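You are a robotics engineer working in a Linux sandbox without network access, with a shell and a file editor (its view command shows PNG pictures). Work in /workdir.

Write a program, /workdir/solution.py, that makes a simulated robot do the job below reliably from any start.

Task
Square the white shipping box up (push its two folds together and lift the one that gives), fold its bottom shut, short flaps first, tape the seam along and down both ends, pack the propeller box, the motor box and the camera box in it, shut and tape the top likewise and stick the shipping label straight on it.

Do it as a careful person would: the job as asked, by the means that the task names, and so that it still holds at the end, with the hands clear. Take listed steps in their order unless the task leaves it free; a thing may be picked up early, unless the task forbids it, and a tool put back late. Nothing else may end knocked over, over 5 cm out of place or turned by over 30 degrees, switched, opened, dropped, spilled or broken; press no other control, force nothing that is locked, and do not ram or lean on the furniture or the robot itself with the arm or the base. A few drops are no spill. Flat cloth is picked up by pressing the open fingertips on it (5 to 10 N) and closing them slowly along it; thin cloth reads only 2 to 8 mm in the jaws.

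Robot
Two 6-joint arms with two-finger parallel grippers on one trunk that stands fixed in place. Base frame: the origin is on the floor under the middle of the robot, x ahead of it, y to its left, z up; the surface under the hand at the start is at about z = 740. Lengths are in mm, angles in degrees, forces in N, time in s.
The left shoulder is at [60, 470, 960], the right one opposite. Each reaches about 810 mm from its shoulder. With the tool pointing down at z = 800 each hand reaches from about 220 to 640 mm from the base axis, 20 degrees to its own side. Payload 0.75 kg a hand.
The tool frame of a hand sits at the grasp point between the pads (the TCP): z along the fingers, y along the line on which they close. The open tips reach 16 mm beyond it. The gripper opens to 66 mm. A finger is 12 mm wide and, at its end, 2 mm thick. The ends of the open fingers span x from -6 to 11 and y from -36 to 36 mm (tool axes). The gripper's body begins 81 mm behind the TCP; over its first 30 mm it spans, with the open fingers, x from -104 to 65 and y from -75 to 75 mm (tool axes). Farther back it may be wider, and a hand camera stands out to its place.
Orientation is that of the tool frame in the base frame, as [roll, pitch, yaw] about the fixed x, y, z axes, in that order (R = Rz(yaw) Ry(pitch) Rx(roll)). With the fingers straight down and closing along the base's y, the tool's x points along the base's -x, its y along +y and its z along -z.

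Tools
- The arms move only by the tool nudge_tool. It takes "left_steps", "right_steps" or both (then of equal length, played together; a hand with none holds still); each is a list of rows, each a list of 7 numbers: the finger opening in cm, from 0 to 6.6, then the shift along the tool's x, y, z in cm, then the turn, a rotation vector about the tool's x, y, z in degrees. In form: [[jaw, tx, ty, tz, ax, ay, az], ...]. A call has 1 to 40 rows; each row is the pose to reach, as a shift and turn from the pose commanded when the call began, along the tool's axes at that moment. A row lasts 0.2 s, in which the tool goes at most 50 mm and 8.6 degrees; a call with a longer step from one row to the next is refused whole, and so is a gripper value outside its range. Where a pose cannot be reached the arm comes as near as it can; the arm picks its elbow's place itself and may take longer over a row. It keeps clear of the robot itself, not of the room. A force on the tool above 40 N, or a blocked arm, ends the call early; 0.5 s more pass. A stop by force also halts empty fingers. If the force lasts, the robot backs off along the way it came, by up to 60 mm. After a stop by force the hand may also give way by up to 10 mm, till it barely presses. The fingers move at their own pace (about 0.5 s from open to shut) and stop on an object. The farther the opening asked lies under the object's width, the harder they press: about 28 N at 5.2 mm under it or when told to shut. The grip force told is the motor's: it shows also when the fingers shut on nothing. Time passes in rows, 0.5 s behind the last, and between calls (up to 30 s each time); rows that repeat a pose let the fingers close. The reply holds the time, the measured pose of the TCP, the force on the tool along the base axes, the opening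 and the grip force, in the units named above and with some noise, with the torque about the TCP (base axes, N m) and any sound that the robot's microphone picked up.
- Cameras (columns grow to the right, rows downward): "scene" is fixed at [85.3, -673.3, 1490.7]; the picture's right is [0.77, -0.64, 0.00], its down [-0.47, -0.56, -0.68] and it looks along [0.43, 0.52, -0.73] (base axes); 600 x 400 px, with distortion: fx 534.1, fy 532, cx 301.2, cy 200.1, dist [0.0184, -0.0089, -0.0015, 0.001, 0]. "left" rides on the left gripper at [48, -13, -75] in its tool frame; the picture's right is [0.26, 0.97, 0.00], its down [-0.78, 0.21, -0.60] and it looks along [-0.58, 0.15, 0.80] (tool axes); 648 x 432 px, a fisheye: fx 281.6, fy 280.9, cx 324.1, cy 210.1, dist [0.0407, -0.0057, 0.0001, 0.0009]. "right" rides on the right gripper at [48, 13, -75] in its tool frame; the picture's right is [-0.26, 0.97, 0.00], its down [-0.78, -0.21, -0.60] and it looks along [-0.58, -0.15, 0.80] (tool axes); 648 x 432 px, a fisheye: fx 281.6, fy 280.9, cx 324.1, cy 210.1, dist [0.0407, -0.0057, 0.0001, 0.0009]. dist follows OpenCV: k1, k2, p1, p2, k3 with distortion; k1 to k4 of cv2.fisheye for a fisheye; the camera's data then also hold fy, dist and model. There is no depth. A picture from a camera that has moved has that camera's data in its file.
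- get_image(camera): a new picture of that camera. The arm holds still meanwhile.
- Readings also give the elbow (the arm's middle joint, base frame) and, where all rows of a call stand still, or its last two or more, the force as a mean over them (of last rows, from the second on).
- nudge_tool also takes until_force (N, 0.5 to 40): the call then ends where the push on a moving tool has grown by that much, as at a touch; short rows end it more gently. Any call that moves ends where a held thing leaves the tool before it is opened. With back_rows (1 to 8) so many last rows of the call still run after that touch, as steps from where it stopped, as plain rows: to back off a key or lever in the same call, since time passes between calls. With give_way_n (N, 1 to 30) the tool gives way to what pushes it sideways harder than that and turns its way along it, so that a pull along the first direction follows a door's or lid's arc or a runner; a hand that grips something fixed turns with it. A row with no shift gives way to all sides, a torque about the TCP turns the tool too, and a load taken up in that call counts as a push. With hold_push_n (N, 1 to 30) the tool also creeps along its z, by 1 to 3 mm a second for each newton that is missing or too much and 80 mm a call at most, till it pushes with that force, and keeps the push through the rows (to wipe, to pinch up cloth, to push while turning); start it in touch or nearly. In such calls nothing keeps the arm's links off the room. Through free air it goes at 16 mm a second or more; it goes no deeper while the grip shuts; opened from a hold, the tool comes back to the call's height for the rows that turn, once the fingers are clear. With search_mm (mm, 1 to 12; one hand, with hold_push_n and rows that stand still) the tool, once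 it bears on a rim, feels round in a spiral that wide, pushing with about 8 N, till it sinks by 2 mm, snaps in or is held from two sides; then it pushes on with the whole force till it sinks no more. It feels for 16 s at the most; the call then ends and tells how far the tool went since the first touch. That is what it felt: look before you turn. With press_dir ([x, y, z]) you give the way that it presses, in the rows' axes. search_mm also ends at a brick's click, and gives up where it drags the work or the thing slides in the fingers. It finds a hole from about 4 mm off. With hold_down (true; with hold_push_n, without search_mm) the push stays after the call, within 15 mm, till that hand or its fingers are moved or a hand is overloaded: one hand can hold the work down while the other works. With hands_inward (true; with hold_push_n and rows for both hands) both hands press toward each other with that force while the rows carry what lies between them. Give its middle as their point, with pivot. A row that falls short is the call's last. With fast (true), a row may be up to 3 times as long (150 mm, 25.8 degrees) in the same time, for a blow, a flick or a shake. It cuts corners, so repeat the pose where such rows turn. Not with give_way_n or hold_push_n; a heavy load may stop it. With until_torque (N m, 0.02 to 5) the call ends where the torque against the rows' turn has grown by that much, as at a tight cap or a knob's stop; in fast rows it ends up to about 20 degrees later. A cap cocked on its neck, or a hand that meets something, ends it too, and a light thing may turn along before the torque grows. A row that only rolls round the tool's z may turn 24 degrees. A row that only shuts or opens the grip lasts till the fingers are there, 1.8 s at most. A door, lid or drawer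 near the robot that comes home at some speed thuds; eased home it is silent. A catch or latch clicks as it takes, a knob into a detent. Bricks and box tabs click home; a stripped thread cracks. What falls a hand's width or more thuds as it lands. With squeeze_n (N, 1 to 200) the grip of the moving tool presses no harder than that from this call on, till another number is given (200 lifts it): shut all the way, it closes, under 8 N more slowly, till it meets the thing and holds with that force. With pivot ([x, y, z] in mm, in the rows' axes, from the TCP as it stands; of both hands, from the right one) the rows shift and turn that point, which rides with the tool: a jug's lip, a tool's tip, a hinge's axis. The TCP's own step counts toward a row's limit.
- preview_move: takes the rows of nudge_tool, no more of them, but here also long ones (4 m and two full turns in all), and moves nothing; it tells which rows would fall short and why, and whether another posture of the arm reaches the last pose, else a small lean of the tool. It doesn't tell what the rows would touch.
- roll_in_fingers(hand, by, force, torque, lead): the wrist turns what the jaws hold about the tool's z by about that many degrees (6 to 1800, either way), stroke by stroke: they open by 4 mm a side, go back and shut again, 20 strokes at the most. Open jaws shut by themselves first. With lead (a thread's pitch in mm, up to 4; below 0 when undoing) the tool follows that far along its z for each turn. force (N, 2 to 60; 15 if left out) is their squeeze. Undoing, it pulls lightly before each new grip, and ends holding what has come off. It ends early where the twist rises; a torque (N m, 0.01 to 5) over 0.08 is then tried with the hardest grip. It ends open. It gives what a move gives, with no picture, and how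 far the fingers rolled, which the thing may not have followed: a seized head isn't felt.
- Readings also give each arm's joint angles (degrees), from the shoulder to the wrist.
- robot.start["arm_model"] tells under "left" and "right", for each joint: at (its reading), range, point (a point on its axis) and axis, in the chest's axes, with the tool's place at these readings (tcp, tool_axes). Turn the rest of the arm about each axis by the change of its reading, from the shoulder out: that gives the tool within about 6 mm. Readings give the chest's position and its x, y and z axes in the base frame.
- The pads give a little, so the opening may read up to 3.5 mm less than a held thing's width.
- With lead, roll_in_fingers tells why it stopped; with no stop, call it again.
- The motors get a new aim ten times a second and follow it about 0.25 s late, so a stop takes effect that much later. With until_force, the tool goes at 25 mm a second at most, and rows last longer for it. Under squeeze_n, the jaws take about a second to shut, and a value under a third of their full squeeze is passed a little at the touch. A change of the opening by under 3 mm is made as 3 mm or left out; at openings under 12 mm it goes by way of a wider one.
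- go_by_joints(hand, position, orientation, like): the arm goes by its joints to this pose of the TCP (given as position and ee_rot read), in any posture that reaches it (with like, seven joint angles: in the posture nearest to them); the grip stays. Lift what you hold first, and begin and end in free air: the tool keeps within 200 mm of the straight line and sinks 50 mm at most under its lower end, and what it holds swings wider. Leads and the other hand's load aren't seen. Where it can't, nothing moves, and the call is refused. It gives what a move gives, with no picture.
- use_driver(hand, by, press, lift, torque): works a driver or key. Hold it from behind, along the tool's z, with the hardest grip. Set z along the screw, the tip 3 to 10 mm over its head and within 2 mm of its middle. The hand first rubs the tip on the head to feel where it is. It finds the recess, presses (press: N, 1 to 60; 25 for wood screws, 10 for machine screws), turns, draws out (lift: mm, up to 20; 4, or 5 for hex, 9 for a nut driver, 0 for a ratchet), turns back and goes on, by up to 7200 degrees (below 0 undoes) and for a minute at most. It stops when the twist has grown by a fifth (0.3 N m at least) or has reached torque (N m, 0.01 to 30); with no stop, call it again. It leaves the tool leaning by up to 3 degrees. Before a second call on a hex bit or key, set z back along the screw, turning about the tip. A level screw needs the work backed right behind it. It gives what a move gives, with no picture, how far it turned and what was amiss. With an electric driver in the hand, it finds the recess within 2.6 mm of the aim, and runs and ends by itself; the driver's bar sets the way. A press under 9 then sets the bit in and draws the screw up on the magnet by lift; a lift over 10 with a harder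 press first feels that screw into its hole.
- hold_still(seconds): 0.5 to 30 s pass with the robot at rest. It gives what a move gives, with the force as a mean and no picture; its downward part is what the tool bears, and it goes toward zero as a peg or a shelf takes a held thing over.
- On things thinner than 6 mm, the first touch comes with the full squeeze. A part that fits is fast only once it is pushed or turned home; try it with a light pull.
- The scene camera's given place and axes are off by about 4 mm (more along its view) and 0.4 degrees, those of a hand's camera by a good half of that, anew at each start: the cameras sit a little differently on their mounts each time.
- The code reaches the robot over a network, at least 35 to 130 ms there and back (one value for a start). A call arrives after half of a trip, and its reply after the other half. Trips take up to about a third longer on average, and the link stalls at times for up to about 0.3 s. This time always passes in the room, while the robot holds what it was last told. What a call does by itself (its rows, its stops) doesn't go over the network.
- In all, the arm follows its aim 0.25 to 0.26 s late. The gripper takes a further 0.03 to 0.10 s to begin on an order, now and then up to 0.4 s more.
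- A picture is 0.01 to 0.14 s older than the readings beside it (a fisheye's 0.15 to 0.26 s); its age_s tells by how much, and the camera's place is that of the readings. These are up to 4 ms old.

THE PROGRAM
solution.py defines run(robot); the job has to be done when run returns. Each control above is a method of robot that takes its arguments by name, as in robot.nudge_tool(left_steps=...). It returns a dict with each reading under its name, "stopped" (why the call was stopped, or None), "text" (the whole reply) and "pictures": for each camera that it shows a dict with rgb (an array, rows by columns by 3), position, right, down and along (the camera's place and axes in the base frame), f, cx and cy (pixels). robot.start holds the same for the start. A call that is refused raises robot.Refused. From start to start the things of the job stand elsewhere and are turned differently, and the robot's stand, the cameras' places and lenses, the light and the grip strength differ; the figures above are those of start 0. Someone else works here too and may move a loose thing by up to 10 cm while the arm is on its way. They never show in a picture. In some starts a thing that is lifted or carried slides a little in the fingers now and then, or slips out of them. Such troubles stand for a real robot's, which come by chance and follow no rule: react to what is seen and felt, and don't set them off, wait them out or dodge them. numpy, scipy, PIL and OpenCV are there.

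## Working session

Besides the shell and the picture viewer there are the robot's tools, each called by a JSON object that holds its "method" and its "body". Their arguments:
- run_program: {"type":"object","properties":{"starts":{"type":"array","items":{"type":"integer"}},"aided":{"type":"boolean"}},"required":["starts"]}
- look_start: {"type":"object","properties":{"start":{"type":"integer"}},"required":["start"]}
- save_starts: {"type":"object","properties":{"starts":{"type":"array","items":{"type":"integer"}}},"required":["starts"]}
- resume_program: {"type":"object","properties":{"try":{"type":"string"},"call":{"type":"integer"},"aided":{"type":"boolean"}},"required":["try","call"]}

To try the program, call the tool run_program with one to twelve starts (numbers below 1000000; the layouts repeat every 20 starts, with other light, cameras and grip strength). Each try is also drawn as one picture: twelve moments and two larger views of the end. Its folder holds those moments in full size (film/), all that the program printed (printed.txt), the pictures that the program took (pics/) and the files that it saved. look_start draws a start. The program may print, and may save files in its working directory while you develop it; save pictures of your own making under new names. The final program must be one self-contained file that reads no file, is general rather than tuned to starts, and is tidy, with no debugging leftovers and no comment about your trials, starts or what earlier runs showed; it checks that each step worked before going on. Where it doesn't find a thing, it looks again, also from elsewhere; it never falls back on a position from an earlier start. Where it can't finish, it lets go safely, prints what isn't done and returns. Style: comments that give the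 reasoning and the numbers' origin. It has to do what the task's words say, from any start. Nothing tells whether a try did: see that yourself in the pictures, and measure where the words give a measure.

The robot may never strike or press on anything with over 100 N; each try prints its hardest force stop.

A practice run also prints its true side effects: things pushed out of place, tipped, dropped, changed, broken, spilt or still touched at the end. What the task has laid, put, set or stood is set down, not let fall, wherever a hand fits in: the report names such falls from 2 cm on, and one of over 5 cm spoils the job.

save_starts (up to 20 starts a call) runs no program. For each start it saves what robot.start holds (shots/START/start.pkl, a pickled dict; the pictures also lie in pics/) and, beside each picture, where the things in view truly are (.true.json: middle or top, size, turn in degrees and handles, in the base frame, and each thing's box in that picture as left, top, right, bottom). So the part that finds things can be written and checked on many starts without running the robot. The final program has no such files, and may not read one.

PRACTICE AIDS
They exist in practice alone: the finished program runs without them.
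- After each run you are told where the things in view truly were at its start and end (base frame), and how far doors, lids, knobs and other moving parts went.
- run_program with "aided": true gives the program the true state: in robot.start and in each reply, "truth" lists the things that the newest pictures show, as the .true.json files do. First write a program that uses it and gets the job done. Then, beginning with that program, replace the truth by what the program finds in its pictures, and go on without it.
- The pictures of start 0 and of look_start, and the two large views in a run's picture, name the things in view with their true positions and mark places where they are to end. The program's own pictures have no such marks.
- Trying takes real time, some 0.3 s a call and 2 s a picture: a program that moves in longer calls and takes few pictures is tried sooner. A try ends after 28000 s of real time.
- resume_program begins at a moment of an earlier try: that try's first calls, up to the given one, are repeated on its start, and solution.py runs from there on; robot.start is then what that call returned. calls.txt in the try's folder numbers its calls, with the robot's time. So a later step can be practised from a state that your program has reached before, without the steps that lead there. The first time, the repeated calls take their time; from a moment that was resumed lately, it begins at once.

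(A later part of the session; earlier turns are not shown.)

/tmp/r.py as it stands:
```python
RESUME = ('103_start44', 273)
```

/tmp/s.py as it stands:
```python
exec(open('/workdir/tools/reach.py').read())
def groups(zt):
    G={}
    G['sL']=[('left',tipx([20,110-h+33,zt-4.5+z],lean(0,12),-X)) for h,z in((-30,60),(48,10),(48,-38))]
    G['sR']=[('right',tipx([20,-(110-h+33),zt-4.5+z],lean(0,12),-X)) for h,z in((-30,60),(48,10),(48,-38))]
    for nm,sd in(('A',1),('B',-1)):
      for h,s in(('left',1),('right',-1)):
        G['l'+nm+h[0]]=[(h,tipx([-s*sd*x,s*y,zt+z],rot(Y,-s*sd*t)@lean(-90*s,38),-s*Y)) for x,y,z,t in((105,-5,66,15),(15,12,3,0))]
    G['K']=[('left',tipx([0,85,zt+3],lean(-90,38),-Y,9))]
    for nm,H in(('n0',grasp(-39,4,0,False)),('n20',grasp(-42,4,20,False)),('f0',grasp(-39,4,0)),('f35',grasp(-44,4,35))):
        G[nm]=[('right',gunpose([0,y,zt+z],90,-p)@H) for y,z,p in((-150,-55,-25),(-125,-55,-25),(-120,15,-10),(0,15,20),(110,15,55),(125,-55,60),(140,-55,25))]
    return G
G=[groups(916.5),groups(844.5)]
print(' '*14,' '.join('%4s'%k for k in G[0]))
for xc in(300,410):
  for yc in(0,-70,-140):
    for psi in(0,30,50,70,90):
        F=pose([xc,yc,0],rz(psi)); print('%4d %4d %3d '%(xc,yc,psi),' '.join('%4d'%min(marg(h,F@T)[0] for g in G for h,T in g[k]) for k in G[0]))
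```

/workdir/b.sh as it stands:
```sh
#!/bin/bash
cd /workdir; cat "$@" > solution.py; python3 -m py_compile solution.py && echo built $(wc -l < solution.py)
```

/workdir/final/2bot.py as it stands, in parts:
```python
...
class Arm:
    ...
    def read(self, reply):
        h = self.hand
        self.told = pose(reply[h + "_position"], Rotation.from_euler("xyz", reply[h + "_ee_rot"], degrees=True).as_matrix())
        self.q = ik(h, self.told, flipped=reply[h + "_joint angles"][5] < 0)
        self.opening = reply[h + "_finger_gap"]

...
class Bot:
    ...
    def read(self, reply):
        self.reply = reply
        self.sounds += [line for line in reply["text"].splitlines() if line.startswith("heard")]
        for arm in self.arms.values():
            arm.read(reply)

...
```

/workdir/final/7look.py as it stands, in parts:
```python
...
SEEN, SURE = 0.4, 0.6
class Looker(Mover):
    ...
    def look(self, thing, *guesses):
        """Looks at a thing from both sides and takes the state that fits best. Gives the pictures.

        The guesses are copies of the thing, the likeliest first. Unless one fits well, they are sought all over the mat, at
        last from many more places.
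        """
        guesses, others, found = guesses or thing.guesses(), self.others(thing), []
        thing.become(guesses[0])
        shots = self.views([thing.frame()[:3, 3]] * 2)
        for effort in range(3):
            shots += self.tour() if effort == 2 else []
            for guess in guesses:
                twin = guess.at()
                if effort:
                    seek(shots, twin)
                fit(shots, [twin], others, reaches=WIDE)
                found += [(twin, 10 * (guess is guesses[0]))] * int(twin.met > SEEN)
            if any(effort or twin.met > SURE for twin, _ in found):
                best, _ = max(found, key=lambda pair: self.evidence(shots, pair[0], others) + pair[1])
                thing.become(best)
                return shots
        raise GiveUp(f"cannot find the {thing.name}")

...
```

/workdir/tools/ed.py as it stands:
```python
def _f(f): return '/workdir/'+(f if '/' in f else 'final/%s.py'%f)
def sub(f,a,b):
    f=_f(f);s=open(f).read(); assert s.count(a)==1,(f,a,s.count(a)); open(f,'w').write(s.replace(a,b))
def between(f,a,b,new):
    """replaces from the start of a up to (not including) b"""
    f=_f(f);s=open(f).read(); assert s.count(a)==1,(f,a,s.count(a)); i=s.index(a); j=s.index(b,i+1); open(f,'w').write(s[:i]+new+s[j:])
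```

```bash
cd /workdir && cat final/6acts.py
```

```text
# ---------------------------------------------------------------------------------------------------------------
# Actions. Each gives orders to `bot`, the real one or a rehearsal of it. Its last arguments are the ways in which
# it can be done. Without a target, one that moves the box is rehearsed no farther than its setting out.
# Side +1 is the left hand's, side -1 the right hand's.

# A hand that has nothing to do waits here, high and far out, with its camera toward the work.
REST = {"left": pose([250, 400, 1080], axes_zx(lean(-50, 25), -rz(-50) @ X)),
        "right": pose([270, -470, 1080], axes_zx(lean(50, 25), -rz(50) @ X))}


def both(function, *arguments):
    return {"left": function(1, *arguments), "right": function(-1, *arguments)}


def pick(bot, thing, hand, grasp, skew=0):
    """Takes a thing from the table. `grasp` is the tool's pose in the thing's frame. Jaws set `skew` turn it as they shut."""
    def above(height):
        T = thing.frame() @ grasp
        return {hand: pose(T[:3, 3] + height * Z, rz(skew) @ T[:3, :3])}

    bot.jaws(**{hand: min(OPEN, thing.width + 18 + abs(skew))})
    bot.travel(**{other(hand): REST[other(hand)]})
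    bot.arrive(thing, **above(75))
    for height in (45, 0):
        bot.move(**above(height), step=10)
        bot.settle(hand)
    lifted = [above(0)[hand] @ inv(grasp) @ T @ grasp for T in thing.ascent(grasp)]
    bot.grip(**{hand: 0})
    bot.hold(hand, thing, grasp)
    bot.move(**{hand: lifted}, step=12, turn=4)


def put(bot, thing, hand, grasp, place):
    """Lays the thing down with its frame at `place`. For the last few mm the arm no longer bears its weight."""
    grasp = bot.hold(hand, thing, grasp)
    *low, near, high = (place @ T for T in thing.ascent(grasp))
    bot.travel(**{hand: high @ grasp})
    grasp = bot.hold(hand, thing, grasp)
    bot.move(**{hand: near @ grasp}, step=12)
    bot.settle(hand)
    bot.move(**{hand: [T @ grasp for T in low[::-1]]}, step=10, turn=4)
    bot.release(hand)
    bot.move(**{hand: place @ grasp}, step=3)
    bot.grip(**{hand: min(OPEN, thing.width + 18)})
    bot.move(**{hand: shifted(place @ grasp, 70 * Z)}, step=12)


def slide(bot, box, target, left_way, right_way):
    """Slides the flat box over the table between the fingertips. Each way begins with their place along the fold.

    The left hand, which has far to reach, leans with shut fingers; the right one's stand upright and keep the fold down.
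    """
    def at_fold(side, ground, out, height):
        if side > 0:
            along, slant, azimuth, spin = left_way
            point = [along, LONG / 2 + 3 + 3 * cos(spin) + out, height + 1.5]
            return ground @ tip_at(point, lean(azimuth, slant), -rz(azimuth + spin) @ X, 3.5 + 5.5 * cos(spin))
        along, slant, facing = right_way
        point = [along, -LONG / 2 - SHORT * cos(box.corner) - out, SHORT * sin(max(box.corner - 4, 0)) + height]
        return ground @ tip_at(point, lean(90, slant), -facing * Y, 3.5 - 5.5 * facing)

    start, end = box.ground(), (target or box).ground()
    bot.jaws(left=0, right=OPEN)
    bot.arrive(box, **both(at_fold, start, 10, 50))
    bot.move(**both(at_fold, start, 10, 8), step=10)
    bot.settle(*HANDS, tolerance=1.5)
    bot.move(**both(lambda side: [at_fold(side, start, out, -0.5) for out in (10, 0)]), step=3)
    way = [blend(start, end, s) for s in (0, 0, *np.linspace(0, 1, 7))]
    across = way[5][:3, :3] @ unit([left_way[0] - right_way[0], LONG + SHORT, 0])
    bot.move(**both(lambda side: [at_fold(side, ground, 0, -0.5) for ground in way]), step=8, turn=2,
             push=both(lambda side: -6 * side * across - Z))
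    for ground in way[4::2]:
        bot.sweep(moved(ground @ inv(start), box.balls()))
    bot.move(**both(lambda side: [at_fold(side, end, 8, height) for height in (2, 20)]), step=5)
    bot.move(**both(at_fold, end, 10, 60))


def open_up(bot, box):
    """Pushes the folds together and lifts the right one, which gives, along its arc till the box is square.

    A push above or below a fold's crease keeps the box shut. So each fingertip, 11 mm wide, is pressed on the table and
    leans till its leading corner is at the crease, 3 and 7 mm up. As the left wall rises, the left hand leans out of its way.
    """
    ground = box.ground()

    def left(corner, out=0, height=-1):
        slant = np.interp(corner, [20, 80], [17, 52])
        return ground @ tip_at([0, LONG / 2 + 11 * cos(slant) + 3 * sin(corner) + out, height], lean(-90, slant), Y, 9)

    def right(corner, out=0, height=-1):
        radius, slant = np.interp(corner, [0, 30, 60], [SHORT, SHORT - 2, SHORT - 10]), np.interp(corner, [10, 40], [37, 28])
        y = -LONG / 2 - radius * cos(corner) - CARD * sin(corner) - out
        return ground @ tip_at([0, y, height + 11 * sin(slant) + radius * sin(corner)], lean(90, slant), -Y, -2)

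    def swing(first, last, **how):
        corners = np.linspace(first, last, int((last - first) / 4) + 2)
        bot.move(left=[left(corner) for corner in corners], right=[right(corner) for corner in corners], **how)

    def pushing(force, *down):
        return both(lambda side: -force * side * ground[:3, 1] - down[side < 0] * Z)

    bot.jaws(left=OPEN, right=OPEN)
    bot.arrive(box, left=left(0, 13, 45), right=right(0, 13, 45))
    bot.move(left=left(0, 12, 6), right=right(0, 12, 6), step=10)
    bot.settle(*HANDS, tolerance=1.5)
    bot.move(left=[left(0, 9), left(0)], right=[right(0, 9), right(0)], step=3, push=pushing(0, 5, 3))
    bot.move(left=[left(0)] * 3, right=[right(0)] * 3, push=pushing(21, 5, 3))
    swing(0, 10, push=pushing(21, 5, 0))
    swing(10, 26, push=pushing(12, 3, 0))
    swing(26, 92, wait=10)
    for corner in (10, 50, 92):
        bot.sweep(box.at(corner=corner).balls())
    bot.move(right=[right(corner) for corner in range(88, 20, -4)] + [right(24, 25), right(24, 25, 60)])
    bot.move(left=left(92, 10, 60), step=12)


def stand_up(bot, box, target, facing):
    """Scoops up the upper bottom flap, pinches it, and turns the box bottom up in the air; dragged, it would fall flat."""
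    rise, half = CARD + SHORT * sin(box.corner), LONG_HINGE + FLAP
    far_edge = box.ground() @ pose([half, -SHORT / 2 * cos(box.corner), 0])

    def at_flap(edge, tipped, slant, opening):
        """The lower pad, 28 mm from its end, is at the flap's edge while the box is tipped about `edge`."""
        R = axes_zx(lean(0, slant), -facing * Y)
        return edge @ pose(ry(tipped) @ [-2 * half, 0, rise + 2 * (opening == 0)] - R @ [3.5, facing * opening / 2, -12], R)

    scoop = at_flap(far_edge, 0, 45, OPEN)
    bot.jaws(right=OPEN)
    bot.travel(left=REST["left"])
    bot.arrive(box, right=shifted(scoop, far_edge[:3, :3] @ [-38, 0, 20]))
    bot.settle("right", tolerance=2)
    bot.move(right=[shifted(scoop, far_edge[:3, :3] @ [-10, 0, 0])] + [at_flap(far_edge, a, 45 + a / 3, OPEN) for a in range(0, 26, 3)], step=6)
    bot.jaws(right=0)
    bot.move(right=at_flap(far_edge, 32, 58, 0), wait=3)
    end = target.ground() @ pose([-CARD - SHORT / 2 * sin(box.corner), 0, 0]) if target else far_edge
    way = [(shifted(blend(far_edge, end, s), 25 * Z), 32 + 58 * s) for s in np.linspace(0, bool(target), 8)]
    bot.move(right=[at_flap(edge, a, 90 - a, 0) for edge, a in way], step=10)
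    for edge, a in way[::2]:
        bot.sweep(moved(edge @ pose(R=ry(a)) @ inv(far_edge), box.balls()))
    if target:
        down = shifted(at_flap(end, 90, 0, 0), -Z)
        bot.move(right=down, step=5)
        bot.grip(right=40)
        bot.move(right=shifted(down, 60 * Z))


def carry(bot, box, target, bend, slants):
    """Carries the box by its upright short flaps. By turning them it bends the corners to `bend` on the way, if given."""
    def at_flap(side, rim, corner, lift):
        R = rz(corner - 90)
        return rim @ pose(side * (LONG / 2 * Y + R @ (CARD / 2 * Y)) + (45 + lift) * Z, R @ axes_zx(lean(0, slants[side < 0]), -X))

    start, end = box.rim(), (target or box).rim()
    way = [(blend(start, end, s), box.corner) for s in np.linspace(0, 1, 7)]
    if bend:
        way += [(end, corner) for corner in (*np.linspace(box.corner, bend, 14), *[bend] * 4, *np.linspace(bend, target.corner, 8))]
    bot.jaws(left=40, right=40)
    bot.arrive(box, **both(at_flap, *way[0], 56))
    bot.settle(*HANDS, tolerance=2)
    bot.move(**both(at_flap, *way[0], 0), step=12)
    bot.grip(left=0, right=0)
    bot.move(**both(at_flap, *way[0], 12), step=6)
    bot.move(**both(lambda side: [at_flap(side, rim, corner, 12) for rim, corner in way]), step=20)
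    for rim, corner in way[3::3]:
        bot.sweep(box.at(*rim[:2, 3], heading(rim[:, 0]), corner).balls())
    bot.move(**both(at_flap, *way[-1], -1), step=4)
    bot.grip(left=36, right=36)
    bot.move(**both(at_flap, *way[-1], 56), step=15)


def crease(bot, box, opening, slants):
    """Folds the short flaps in and pinches each against its wall. Bent that far, they spring back to about level."""
    rim = box.rim()

    def astride(side, inward, height):
        """The inner fingertip's place, from the flap's hinge, while the jaws are open."""
        point = [20, side * (LONG / 2 - inward + OPEN / 2), SHORT_HINGE - LONG_HINGE + height]
        return rim @ tip_at(point, lean(0, slants[side < 0]), -X)

    def arc(side):
        return [astride(side, 52 * sin(a) - np.interp(a, [0, 60, 90], [20, 8, 6]), 52 * cos(a) + CARD * sin(a)) for a in np.arange(0, 91, 7.5)]

    inward = (OPEN + opening) / 2 - CARD
    bot.jaws(left=OPEN, right=OPEN)
    bot.arrive(box, **both(astride, -32, 90))
    bot.settle(*HANDS, tolerance=2)
    bot.move(**both(astride, -32, 55))
    bot.move(**both(arc))
    bot.move(**both(astride, inward, -38), step=8)
    bot.grip(left=opening, right=opening)
    bot.move(**both(astride, inward, -38), wait=4)
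    bot.grip(left=OPEN, right=OPEN)
    bot.move(**both(astride, inward, 90), step=15)


def fold(bot, box, swings):
    """Folds both long flaps down at once, so that the pushes cancel. They spring back half way."""
    rim = box.rim()

    def on_flap(side, a, out=0):
        off = np.interp(a, [-35, 0, 60, 90], [11, 8, 6, CARD]) + out
        point = [side * (SHORT / 2 - 60 * sin(a) + off * cos(a)), 0, 60 * cos(a) + off * sin(a)]
        azimuth = 90 + 90 * side + swings[side < 0]
        return rim @ tip_at(point, lean(azimuth, np.interp(a, [-35, 0, 90], [52, 42, 52])), -rz(azimuth) @ X, 0)

    def against(side, a):
        return rim[:3, :3] @ vec(-side * cos(a), 0, -sin(a)) * np.interp(a, [-30, 0, 30, 90], [0, 4, 7, 9])

    first = min(0, *box.flaps.value[2:])
    bot.jaws(left=0, right=0)
    bot.arrive(box, **both(on_flap, first, 24))
    bot.settle(*HANDS, tolerance=2)
    bot.move(**both(on_flap, first, 3))
    for last in (20, 55, 86):
        bot.move(**both(lambda side: [on_flap(side, a) for a in np.linspace(first, last, 7)]), push=both(against, last), wait=3)
        first = last
    bot.move(**both(lambda side: [on_flap(side, a) for a in range(80, 19, -10)] + [on_flap(side, 20, 20)]))


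# The jaws hold the handle next to the roll, near the gun's centre of weight. To reach both ends of the box they have
# to lean toward its head; the plain grasp serves only to move the gun about.
GUN_GRASP, PLAIN_GUN_GRASP = pose([-44, -17, 4], axes_zx(lean(0, 35), X)), pose([-40, -17, 4], axes_zx(-Z, -X))


def topple(bot, gun, slant, spin):
    """Pushes over a gun that stands on edge, so that it lies on its plate. It tips by itself after 42 mm."""
    outward = gun.frame()[:3, 2]

    def at_roll(out, up):
        azimuth = heading(-outward)
        return tip_at(apply(gun.frame(), [35, 7, 28 + out]) + (32 + up) * Z, lean(azimuth, slant), rz(azimuth + spin) @ X)

    bot.jaws(right=0)
    bot.travel(left=REST["left"])
    bot.arrive(gun, right=at_roll(22, 60))
    bot.move(right=[at_roll(22, 0), at_roll(-55, 0), at_roll(-55, 60)], step=7)


def heave(bot, gun, target, along, facing, slant):
    """Raises the gun by the handle's end till it hangs, and lays it down as `target`. So it can change sides: it turns
    between the pads meanwhile."""
    def at_handle(lying, angle, slant=0, up=0):
        frame = lying.frame()
        R = rz(heading(frame[:, 0])) @ ry(-slant) @ axes_zx(-Z, facing * np.sign(frame[2, 2]) * X)
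        return pose(apply(frame @ lying.raised(angle), [along, -17, 0]) + up * Z - R @ [3.5, 0, 8], R)

    def arc(lying, slant):
        for angle in (0, 30, 60):
            bot.sweep(moved(lying.frame() @ lying.raised(angle, 0, 1), gun.own_balls))
        return [at_handle(lying, angle, slant * (1 - angle / 90)) for angle in range(0, 91, 10)]

    raising, laying = arc(gun, slant), arc(target, 0)
    bot.jaws(right=44)
    bot.travel(left=REST["left"])
    bot.arrive(gun, right=at_handle(gun, 0, slant, 75))
    bot.settle("right")
    bot.move(right=raising[0], step=10)
    bot.grip(right=0)
    bot.move(right=raising + [at_handle(gun, 90, up=40)], step=15)
    bot.bear("right", gun, inv(target.frame() @ target.raised(90)) @ laying[-1])
    bot.travel(right=at_handle(target, 90, up=40))
    bot.move(right=laying[-1], step=10)
    bot.release("right")
    bot.move(right=laying[::-1], step=15)
    bot.grip(right=44)
    bot.move(right=at_handle(target, 0, up=70), step=12)


def tape(bot, box, gun, steepest, swing):
    """Rolls the tape up one end, along the seam and down the other end, while the left hand keeps the flaps shut.

    Tape sticks where the roller presses with some 6 N. The gun is always drawn, never pushed, or it would jam.
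    """
    rim = box.rim()

    def roller(y, z, pitch):
        """At pitch 0 the handle points up; with more it leans the way that the gun goes."""
        return rim @ pose([0, y, z], np.column_stack([-Z, -Y, -X]) @ rz(pitch)) @ pose(-gun.tip) @ grasp

    def roller_at():
        return apply(inv(rim) @ bot.pose("right") @ inv(grasp), gun.tip)

    def roll(rows):
        """Each row holds the roller's axis (y, z), the gun's pitch, the push (y, z) and the length of a step."""
        for y, z, pitch, push_y, push_z, step in rows:
            bot.move(right=roller(y, z, pitch), push={"right": rim[:3, :3] @ [0, push_y, push_z]}, step=step, turn=3, wait=int(abs(push_y) > 6))

    def along_wall(side, first, last):
        """Feels for an end wall and rolls along it, harder each time until tape is heard to rip off the roll."""
        for push in (8, 9.5, 11):
            roll([(side * 132, *first, 0, 0, 4), (side * 121, *first, -side * 7, 0, 4)])
            inside = roller_at()[1] - side * 5
            roll([(inside, *first, -side * push, 0, 4)])
            bot.listen()
            roll([(inside, *last, -side * push, -side * 3, 4)])
            if bot.heard("rip"):
                return
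            roll([(side * 132, *last, 0, 0, 5)])

    def on_seam(height):
        return rim @ tip_at([0, 85, height], lean(-90, 38), Y, -2)

    def beside_seam(height):
        return rim @ tip_at([62, 10, height], lean(180 + swing, 48), rz(swing) @ X, -2)

    def checked_grasp():
        held = bot.hold("right", gun, GUN_GRASP)
        if (np.array(gap(held, GUN_GRASP)) > [12, 13]).any():
            raise Hindered("the tape gun has slid in the fingers")
        return held

    grasp = checked_grasp()
    bot.jaws(left=62)
    bot.arrive(box, left=on_seam(85))
    bot.move(left=on_seam(62))
    bot.settle("left")
    bot.move(left=on_seam(25), step=8, push={"left": -14 * Z})
    bot.jaws(left=40)
    bot.move(left=on_seam(CARD), step=5, push={"left": -20 * Z})
    bot.travel(right=roller(-150, -42, -10))
    grasp = checked_grasp()
    bot.move(right=roller(-150, -42, -10))
    bot.settle("right")
    along_wall(-1, (-42, -10), (0, -5))
    roll([(-120, 16, 8, 5, 0, 4), (-110, 16, 15, 2, -2, 4), (-105, 12, 17, 3, -7, 4), (-62, 12, 20, 3, -7, 5)])
    # The tape now holds the flaps, and the left hand clears the seam. It goes on holding the box down.
    bot.move(left=on_seam(30), step=8)
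    bot.jaws(left=30)
    bot.move(left=beside_seam(40))
    bot.move(left=beside_seam(CARD), step=8, push={"left": -20 * Z})
    # The gun rocks in the jaws by 4 degrees either way. So the roller rides 5 mm higher on the lid than is read, and
    # once it has dropped over the far edge, which is felt for, it hangs 10 mm lower and farther out.
    roll([(85, 11, 25, 3, -8, 6), (104, 8, 55, 2, -8, 6)])
    level = roller_at()[2]
    for y in range(108, 144, 4):
        roll([(y, 8, 55, 0, -8, 2)])
        if roller_at()[2] < level - 5:
            break
    along_wall(1, (-2, steepest), (-48, steepest))
    # Drawn away from the box, the tape tightens over the blade and is cut.
    roll([(132, -48, steepest, 0, 0, 5), (130, -20, steepest, 0, 0, 3), (134, 30, 45, 0, 0, 5), (134, 110, 25, 0, 0, 8)])
    bot.move(left=beside_seam(40), step=12)


def clasp(frame, half, roll, tilt, swing, slant, out=0):
    """Both hands on opposite walls. The left one's open fingers roll the box, the right one's shut fingers are its pivot.

    Shut fingers form a wedge. Unless they meet the wall at 37 degrees or more, their side touches it and twists the box.
    """
    slant = max(slant, np.degrees(np.arcsin(sin(37) / cos(swing))))
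    left = tip_at([half + out + 5.5 * abs(sin(tilt)), 0, 0], [-cos(tilt), 0, -sin(tilt)], [-sin(tilt), 0, cos(tilt)])
    return {"left": frame @ pose(R=rx(roll)) @ left, "right": frame @ tip_at([-half - out - 3, 0, 0], lean(swing, slant), -Z)}


def squeezed(bot, clasps, force, **how):
    """Moves through the clasps while the hands press toward each other."""
    across = unit(apply(clasps[-1]["left"], [3.5, 0, 16]) - apply(clasps[-1]["right"], [3.5, 0, 16]))
    bot.move(**{h: [poses[h] for poses in clasps] for h in HANDS}, push=both(lambda side: -side * force * across), **how)


def take_between(bot, box, *hold):
    bot.jaws(left=OPEN, right=0)
    bot.arrive(box, **clasp(*hold, 25))
    bot.settle(*HANDS)
    bot.move(**clasp(*hold), step=5)
    squeezed(bot, [clasp(*hold)] * 3, 15)


def set_down(bot, frame, *hold):
    lowered = clasp(shifted(frame, -3 * Z), *hold)
    squeezed(bot, [lowered], 15, step=4)
    squeezed(bot, [lowered] * 3, 0)
    bot.move(**clasp(frame, *hold, 25), step=6)


# Here the box turns clear of the table and of the robot's plate, and both arms reach it with level hands.
TURNING_PLACE = pose([315, 15, 995], rz(48))


def flip(bot, box, target, tilt, swing):
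    """Turns the box over between the hands, which hold the long walls 86 mm from the shut bottom."""
    half, start = SHORT / 2 + CARD, box.rim() @ pose(-82 * Z)

    def way(frame, roll, tilt, shares):
        """From the table straight up, then over to the turning place."""
        frames = [shifted(blend(frame, TURNING_PLACE, s * s), (s - s * s) * (TURNING_PLACE - frame)[2, 3] * Z) for s in shares]
        for T in frames[::2]:
            bot.sweep(moved(T @ pose(R=rx(roll)) @ inv(start), box.balls()))
        return [clasp(T, half, roll, tilt * (1 - s * s), swing + (-30 - swing) * s, 45 + 15 * s) for T, s in zip(frames, shares)]

    take_between(bot, box, start, half, 0, tilt, swing, 45)
    squeezed(bot, way(start, 0, tilt, np.linspace(0.1, 1, 7)), 15, step=10, turn=4)
    if target:
        end = target.ground() @ pose(86 * Z)
        squeezed(bot, [clasp(TURNING_PLACE, half, -roll, 0, -30, 60) for roll in range(6, 181, 6)], 15)
        squeezed(bot, way(end, -180, -35, np.linspace(1, 0.12, 7)), 15, step=15, turn=4)
        set_down(bot, end, half, -180, -35, swing, 45)


def shove(bot, box, target, turn, tilt, swing):
    """Carries the box between the hands, by its long walls or (turn 90) by its ends, once its flaps give no hold."""
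    # Flared flaps would be in the way of hands at the long walls.
    turn = 90 if box.flaps.value.min() < -10 else turn
    start, end = (b.rim() @ pose(-28 * Z, rz(turn)) for b in (box, target or box))
    hold = (LONG / 2 if turn else SHORT / 2) + CARD, 0, tilt, swing, 45
    take_between(bot, box, start, *hold)
    way = [shifted(blend(start, end, s), 9 * Z) for s in np.linspace(0, 1, 7)]
    squeezed(bot, [clasp(way[0], *hold)], 15, step=5)
    squeezed(bot, [clasp(T, *hold) for T in way], 15, step=15)
    for T in way[2::2]:
        bot.sweep(moved(T @ inv(start), box.balls()))
    set_down(bot, end, *hold)


def flare(bot, box, slants):
    """Bends the long top flaps outward, where they stay at some 30 degrees: between upright ones no hand fits in."""
    rim = box.rim()

    def astride(side, x, height):
        return rim @ tip_at([side * (x + OPEN / 2), 0, height + 2], lean(-90 * side, slants[side < 0]), side * Y)

    def swing(first, last, force):
        angles = np.linspace(first, last, 6)
        bot.move(**both(lambda side: [astride(side, SHORT / 2 + 55 * sin(a), 55 * cos(a)) for a in angles]),
                 push=both(lambda side: rim[:3, :3] @ vec(side * cos(last), 0, -sin(last)) * force), wait=2)

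    bot.jaws(left=OPEN, right=OPEN)
    bot.arrive(box, **both(astride, 60, 98))
    bot.settle(*HANDS, tolerance=2)
    bot.move(**both(astride, 60, 55), step=12)
    bot.move(**both(astride, 72, 55), step=6)
    swing(0, 34, 8)
    swing(34, 68, 8)
    bot.sweep(box.at(flaps=[0, 0, -70, -70]).balls())
    swing(68, 15, 0)
    bot.move(**both(astride, 85, 98))


def ware_grasp(ware, turn, slant=22, off=None):
    """From above, across the ware's width; as given, it is the grasp for packing."""
    point = [ware.slot[4] if off is None else off, 0, ware.size[2] / 2 - 3]
    return pose(R=rz(turn)) @ pose(point, axes_zx(lean(0, slant), -X))


def stow(bot, box, ware):
    """Sets the ware in the left hand down in its slot."""
    x, y, turn, roll, _ = ware.slot

    def above(height):
        # High up the left arm does not reach the far end, so the ware goes there as it sinks.
        place = [x, np.interp(height, [120, 180], [y, 24]), 2 * CARD + ware.size[2] / 2 + height]
        return box.ground() @ pose(place, rx(-roll) @ rz(turn - 90 * round(heading(grasp[:, 2]) / 90))) @ grasp

    grasp = bot.hold("left", ware, ware_grasp(ware, 0))
    bot.arrive(box, left=above(180))
    grasp = bot.hold("left", ware, grasp)
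    bot.move(left=[above(180), above(120), above(100)], step=12)
    bot.settle("left")
    bot.move(left=above(3 + ware.width / 2 * sin(roll)), step=8)
    bot.release("left")
    bot.grip(left=ware.width + 10)
    bot.move(left=[above(120), above(180)], step=15)


def label_grasp(skew, bend):
    """The fingertips are 14 mm in from the free end. They point `skew` off the label's length and `bend` down against it."""
    R = ry(bend) @ rz(skew) @ axes_zx(X, -Y)
    return pose(vec(-43, -0.3 * skew, 0) - R @ [3.5, 0, 16], R)


def peel(bot, label, skew):
    """Pinches the label's free end and peels it off upward. It then hangs 15 degrees below the fingers' line."""
    def at_label(back, *shift):
        return label.frame() @ shifted(label_grasp(skew, 18), shift) @ pose(-back * Z)

    bot.jaws(left=24)
    bot.travel(right=REST["right"])
    bot.arrive(label, left=at_label(35, 0, 0, 0))
    for back in (25, 0):
        bot.move(left=at_label(back, 0, 0, 0), step=5)
        bot.settle("left")
    bot.grip(left=0)
    bot.move(left=[at_label(0, x, 0, z) for x, z in ((0, 12), (3, 30), (10, 55), (20, 85), (20, 130))], step=4)
    bot.hold("left", label, label_grasp(skew, -15))


LABEL_X = 32.0    # on the lid's half at +x; its edge stays 8 mm from the lid's


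def stick(bot, box, label, skew, swing):
    """Sets the label's far end on the lid and lowers the rest about it; the right hand holds it down and rubs it on."""
    lid = box.rim() @ pose([LABEL_X, 0, 5.5], rz(-90))

    def lowered(angle, dip, back=0, up=0):
        """The label's line slopes by `angle` down to its far end, the fingers' line by `dip`."""
        root = pose(vec(57 - 100 * cos(angle) - back, 0, 100 * sin(angle) + up), ry(dip + 15))
        return lid @ root @ pose([43, 0, 0]) @ grasp

    def pressing(x, height):
        return lid @ tip_at([x, 0, height], lean(180 + swing, 25), rz(swing) @ X)

    def press(x):
        bot.move(right=pressing(x, 15), step=10)
        bot.move(right=pressing(x, -1), step=4, push={"right": -8 * Z})

    grasp = bot.hold("left", label, label_grasp(skew, -15))
    bot.jaws(right=50)
    bot.arrive(box, left=lowered(36, 20, up=40), right=pressing(95, 50))
    # The pinched end is stiff for 24 mm beyond the fingertips. Pressed onto the lid, it is levered against the lower
    # finger and sticks there for good; so the fingers stay flat and stop 11 mm above the lid.
    for angle in (36, 30, 22, 14, 8):
        bot.move(left=lowered(angle, np.interp(angle, [8, 36], [26, 20])), step=4)
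        bot.settle("left")
    bot.move(left=lowered(4.5, 26), step=2)
    bot.release("left")
    press(20)
    bot.jaws(left=12)
    bot.move(left=[lowered(4.5, 26, 1)] * 3 + [lowered(2, 31, 3), lowered(2, 31, 52, 1)], step=3)
    bot.move(left=lowered(2, 31, 77, 57))
    for last, x in zip((20, 48, -10, -30), (48, -10, -30, -50)):
        bot.move(right=pressing(last, 15), step=6)
        press(x)
    bot.move(right=[pressing(-50, 15), pressing(0, 70)], step=10)
```

```bash
cd /workdir && grep -h "look tape gun\|look .* box .*met" runs/103_start4[2456]/out.txt runs/088_start40/out.txt runs/092_start4*/out.txt | grep -v "on flaps\|lying\|on bottom" | cut -c1-150 | head -30; cat tools/sv7.py; cat src/scan_carry.py; cat r.sh
```

```text
   77 look tape gun [ 524.7 -618.   769. ] 10.4 met -1.00 | off [-7.3  0.   0. ] yaw 10.0 tilt 0
   730 look tape gun [ 346.3 -555.2  769. ] 15.9 met -1.00 | off [-6.7  1.8  0. ] yaw 15.0 tilt 0
   82 look tape gun [ 441.9 -697.4  769. ] 10.8 met -1.00 | off [0.9 4.6 0. ] yaw 10.0 tilt 0
   657 look tape gun [ 456.4 -689.6  769. ] 13.1 met -1.00 | off [0.4 4.4 0. ] yaw 12.0 tilt 0
   85 look tape gun [ 485.4 -538.3  769. ] 20.4 met -1.00 | off [6.4 9.7 0. ] yaw 19.0 tilt 0
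   1041 look tape gun [ 400.6 -415.1  769. ] -6.3 met -1.00 | off [7.6 8.9 0. ] yaw -8.0 tilt 0
   87 look tape gun [ 458.1 -681.8  769. ] 0.8 met -1.00 | off [-1.9  0.2  0. ] yaw 0.0 tilt 0
   312 look tape gun [ 458.7 -682.9  769. ] 1.5 met -1.00 | off [-2.3  0.1  0. ] yaw 0.0 tilt 0
   386 look tape gun [ 451.3 -671.2  769. ] 50.8 met -1.00 | off [-3.7  1.8  0. ] yaw 50.0 tilt 0
   82 look tape gun [ 397.8 -699.   769. ] 20.3 met -1.00 | off [-2.2  2.   0. ] yaw 20.0 tilt 0
   721 look tape gun [ 424.2 -529.4  769. ] 6.3 met -1.00 | off [-1.8  1.6  0. ] yaw 5.0 tilt 0
   79 look tape gun [ 433.3 -698.3  769. ] 11.2 met -1.00 | off [-5.7  1.7  0. ] yaw 10.0 tilt 0
   81 look tape gun [ 519.2 -619.2  769. ] 11.2 met -1.00 | off [-7.8 -1.2  0. ] yaw 10.0 tilt 0
   80 look tape gun [ 437.6 -696.9  769. ] 12.3 met -1.00 | off [0.6 5.1 0. ] yaw 11.0 tilt 0
   113 look propeller box [440.9  -9.2 755. ] -91.4 met -1.00 | off [-2.1  2.8  0. ] yaw -91.0 tilt 0
# survey of the final code on recorded pictures -> v/layouts.pkl
import sys,pickle,time,glob,os
for f in sorted(glob.glob('/workdir/final/[1-9]*.py')): exec(compile(open(f).read(),f,'exec'))
np.set_printoptions(suppress=True,linewidth=200,precision=1)
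old=pickle.load(open('/workdir/v/layouts.pkl','rb'));out={}
for run_ in sorted(glob.glob('/workdir/runs/05[78]_start*')):
    Lg=pickle.load(open(run_+'/log.pkl','rb'));st=pickle.load(open(run_+'/start.pkl','rb'));fs=sorted(glob.glob(run_+'/pics/*.png'))[3:]
    class R:
        start=st
        def get_image(s,camera): return dict(pictures={camera:s.p})
    class J(Job):
        def tour(s):
            shots=[]
            for e,f in zip(Lg,fs):
                s.robot.p=dict(e['pic'],rgb=cv2.imread(f)[:,:,::-1].copy())
                for h,a in s.arms.items(): a.q,a.opening=e['q'][h],e['opening'][h]
                shots.append(s.shoot(e['cam']))
            return shots
    j=J(R());t=time.time();j.survey();k=int(run_[-2:])
    out[k]={t.name:t.where.value.copy() for t in j.things};out[k]['err']={h:a.errors.value for h,a in j.arms.items()};out[k]['mat']=j.mat
    m=j.mat[:,0];print(k,'%.0fs'%(time.time()-t),np.array([np.abs(out[k][n]-old[k][n]).max() for n in old[k] if n in out[k] and n not in('err','mat')]),np.array([t.met for t in j.things])*100,m.min(0),m.max(0),[round(j.inside_mat([[300,y]])) for y in (-200,0,150)])
pickle.dump(out,open('/workdir/v/layouts.pkl','wb'))


def _measure(s):
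    shot = s.shoot('right'); g = copy.copy(s.gun); g.slip = Unknown([6, 1.5, 6, 6, 8, 6], s.__dict__.get('last_slip', np.zeros(6))); fit([shot], [g], reaches=WIDE); s.last_slip = g.slip.value.copy()
    D = GUN_GRASP @ nudged(g.slip.value) @ g.in_hand
    return np.r_[(apply(D, GUN_GRASP[:3, 3]) - GUN_GRASP[:3, 3])[::2], logr(D[:3, :3])[1:]], g.frame()[2, :3]
_follow = Dev.follow
CHUNK = 6
def follow_(s, rows, push=None, wait=1):
    if not getattr(s, 'chunked', False): return _follow(s, rows, push, wait)
    r = rows['right']
    for k in range(0, len(r), CHUNK):
        _follow(s, {'right': r[k:k + CHUNK]}, push, wait)
        v, up = _measure(s)
        if np.abs(v - s.was)[:3].max() > 0.7 or k + CHUNK >= len(r) or VERB: log('   row', k + CHUNK, 'of', len(r), v, 'up in gun', (100 * up).round(), 'gap', s.reply['right_finger_gap'], s.arms['right'].q.round())
        s.was = v
Dev.follow = follow_
def tape_seam_(s):
    s.take(s.gun, 'right', GUN_GRASP); high = s.arms['right'].goal
    start = s.box.rim() @ pose([0, -150, -42], np.column_stack([-Z, -Y, -X]) @ rz(-10)) @ pose(-s.gun.tip) @ GUN_GRASP
    end = s.box.rim() @ pose([0, 134, 110], np.column_stack([-Z, -Y, -X]) @ rz(25)) @ pose(-s.gun.tip) @ GUN_GRASP
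    s.was = _measure(s)[0]; log('lifted', s.was); s.chunked = True
    try:
        for k in range(3):
            for name, T in ('start', start), ('end', end), ('high', high):
                log(' to', name); s.travel(right=T)
    except Hindered as e: log(e)
    raise SystemExit
Dev.tape_seam = tape_seam_
#!/bin/bash
# r.sh [run call [stop_at]]: dev build
cd /workdir; : > /tmp/r.py
[ -n "$1" ] && [ "$1" != - ] && echo "RESUME = ('$(basename $(ls -d runs/$1*|head -1))', $2)" >> /tmp/r.py
[ -n "$3" ] && echo "STOP_AT = \"$3\"" >> /tmp/r.py
./b.sh final/*.py src/dev.py /tmp/r.py $EXTRA
```

```bash
cd /workdir && cat > /tmp/e.py <<'EOF'
exec(open('/workdir/tools/ed.py').read())
sub('7look','''            if any(effort or twin.met > SURE for twin, _ in found):
''','''            # A thing that may have fallen over has many ways to fit by half.
            if any(twin.met > SURE or effort > bool(thing.stances) for twin, _ in found):
''')
EOF
python3 /tmp/e.py && cp v/layouts.pkl v/layouts_bak.pkl && (time python3 tools/sv7.py) 2>&1 | cut -c1-130
```

```text
20 6s [0.3 0.3 0.3 0.4 0.4 0.3 0.3 0.4] [89.1 85.1 74.4 81.6 73.9 51.   0.  37.6] [ 180. -780.] [880. 310.] [120, 120, 120]
21 6s [0.1 0.2 0.1 0.2 0.4 0.2 0.2 0.3] [91.1 82.5 84.6 80.9 68.8 75.   0.  50.1] [ 180. -780.] [870. 310.] [120, 120, 120]
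22 6s [0.1 0.1 0.1 0.1 0.1 0.1 0.1 0.2] [86.  88.4 76.4 81.8 61.4 81.3  0.  54.2] [ 180. -730.] [870. 370.] [120, 120, 120]
23 6s [0.3 0.3 0.3 0.2 0.2 0.2 0.2 0.4] [84.2 80.8 77.4 81.7 69.7 79.7  0.  54.5] [ 180. -730.] [880. 370.] [120, 120, 120]
24 6s [0.1 0.1 0.1 0.1 0.1 0.1 0.1 0.1] [82.6 82.5 63.4 79.8 62.1 78.2  0.  45.1] [ 280. -760.] [890. 320.] [20, 20, 20]
25 6s [  0.4   0.4   0.4   0.4 359.9   0.4   0.4   0.4] [77.8 75.5 72.7 81.8 67.8 75.5  0.  53.3] [ 180. -630.] [870. 470.] [116, 
26 6s [0.3 0.4 0.2 0.3 0.6 0.4 0.4 0.7] [90.2 81.  72.5 78.3 58.7 77.3  0.  49.2] [ 180. -780.] [880. 320.] [120, 120, 120]
27 6s [  0.1   0.1   0.1   0.1 180.2   0.1   0.1   0.4] [88.9 89.2 84.2 81.  42.4 77.5  0.  41.7] [ 280. -770.] [890. 310.] [20, 2
28 6s [0.1 0.1 0.1 0.1 0.4 0.1 0.1 0.5] [86.7 87.7 83.7 85.5 73.3 75.9  0.  47.2] [ 230. -680.] [890. 420.] [70, 70, 70]
29 6s [0.1 0.2 0.1 0.1 0.3 0.2 0.2 0.4] [88.3 83.9 76.8 80.4 65.8 81.3  0.  42.3] [ 230. -730.] [890. 370.] [70, 70, 70]
30 6s [0.2 0.2 0.2 0.2 0.3 0.2 0.2 0.2] [86.2 78.9 71.  82.3 73.2 76.2  0.  42.2] [ 230. -780.] [890. 310.] [70, 70, 70]
31 6s [0.  0.1 0.1 0.  0.2 0.1 0.1 0.2] [89.5 83.3 76.8 83.2 73.2 81.8  0.  48.7] [ 280. -680.] [890. 410.] [20, 20, 20]
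32 6s [0.2 0.2 0.2 0.3 0.7 0.2 0.2 0.5] [91.  82.1 86.3 85.  74.7 79.1  0.  48.4] [ 180. -780.] [880. 320.] [120, 120, 120]
33 6s [0.1 0.1 0.1 0.2 0.1 0.2 0.2 0.1] [90.5 84.8 82.1 82.1 69.2 78.8  0.  43.8] [ 280. -780.] [890. 320.] [20, 20, 20]
34 7s [  0.2   0.2   0.2   0.2 360.    0.2   0.2   0.2] [90.6 89.6 66.8 84.8 73.2 78.7  0.  45.7] [ 280. -680.] [890. 420.] [20, 2
35 6s [0.1 0.1 0.1 0.1 0.3 0.1 0.1 0.1] [86.6 81.5 73.6 80.6 56.4 81.3  0.  51.1] [ 220. -730.] [890. 360.] [76, 79, 80]
36 6s [0.8 0.7 0.7 0.7 0.8 0.7 0.7 1. ] [81.5 91.3 82.5 67.3 63.6 65.6  0.  45.8] [ 180. -750.] [870. 320.] [117, 120, 120]
37 6s [0.1 0.1 0.2 0.2 0.3 0.2 0.2 0.5] [87.6 91.5 77.8 82.7 70.1 78.9  0.  41. ] [ 280. -730.] [890. 360.] [20, 20, 20]
38 6s [0.2 0.2 0.2 0.2 0.3 0.1 0.1 0.3] [91.4 84.  81.6 71.8 66.5 74.8  0.  50.9] [ 180. -770.] [870. 320.] [119, 120, 120]
39 6s [  0.1   0.1 180.    0.1   0.1   0.1   0.1   0.2] [85.2 85.8 80.4 79.7 68.4 73.2  0.  43. ] [ 330. -770.] [890. 320.] [-30, 

real	2m5.102s
user	3m4.378s
sys	0m0.394s
```

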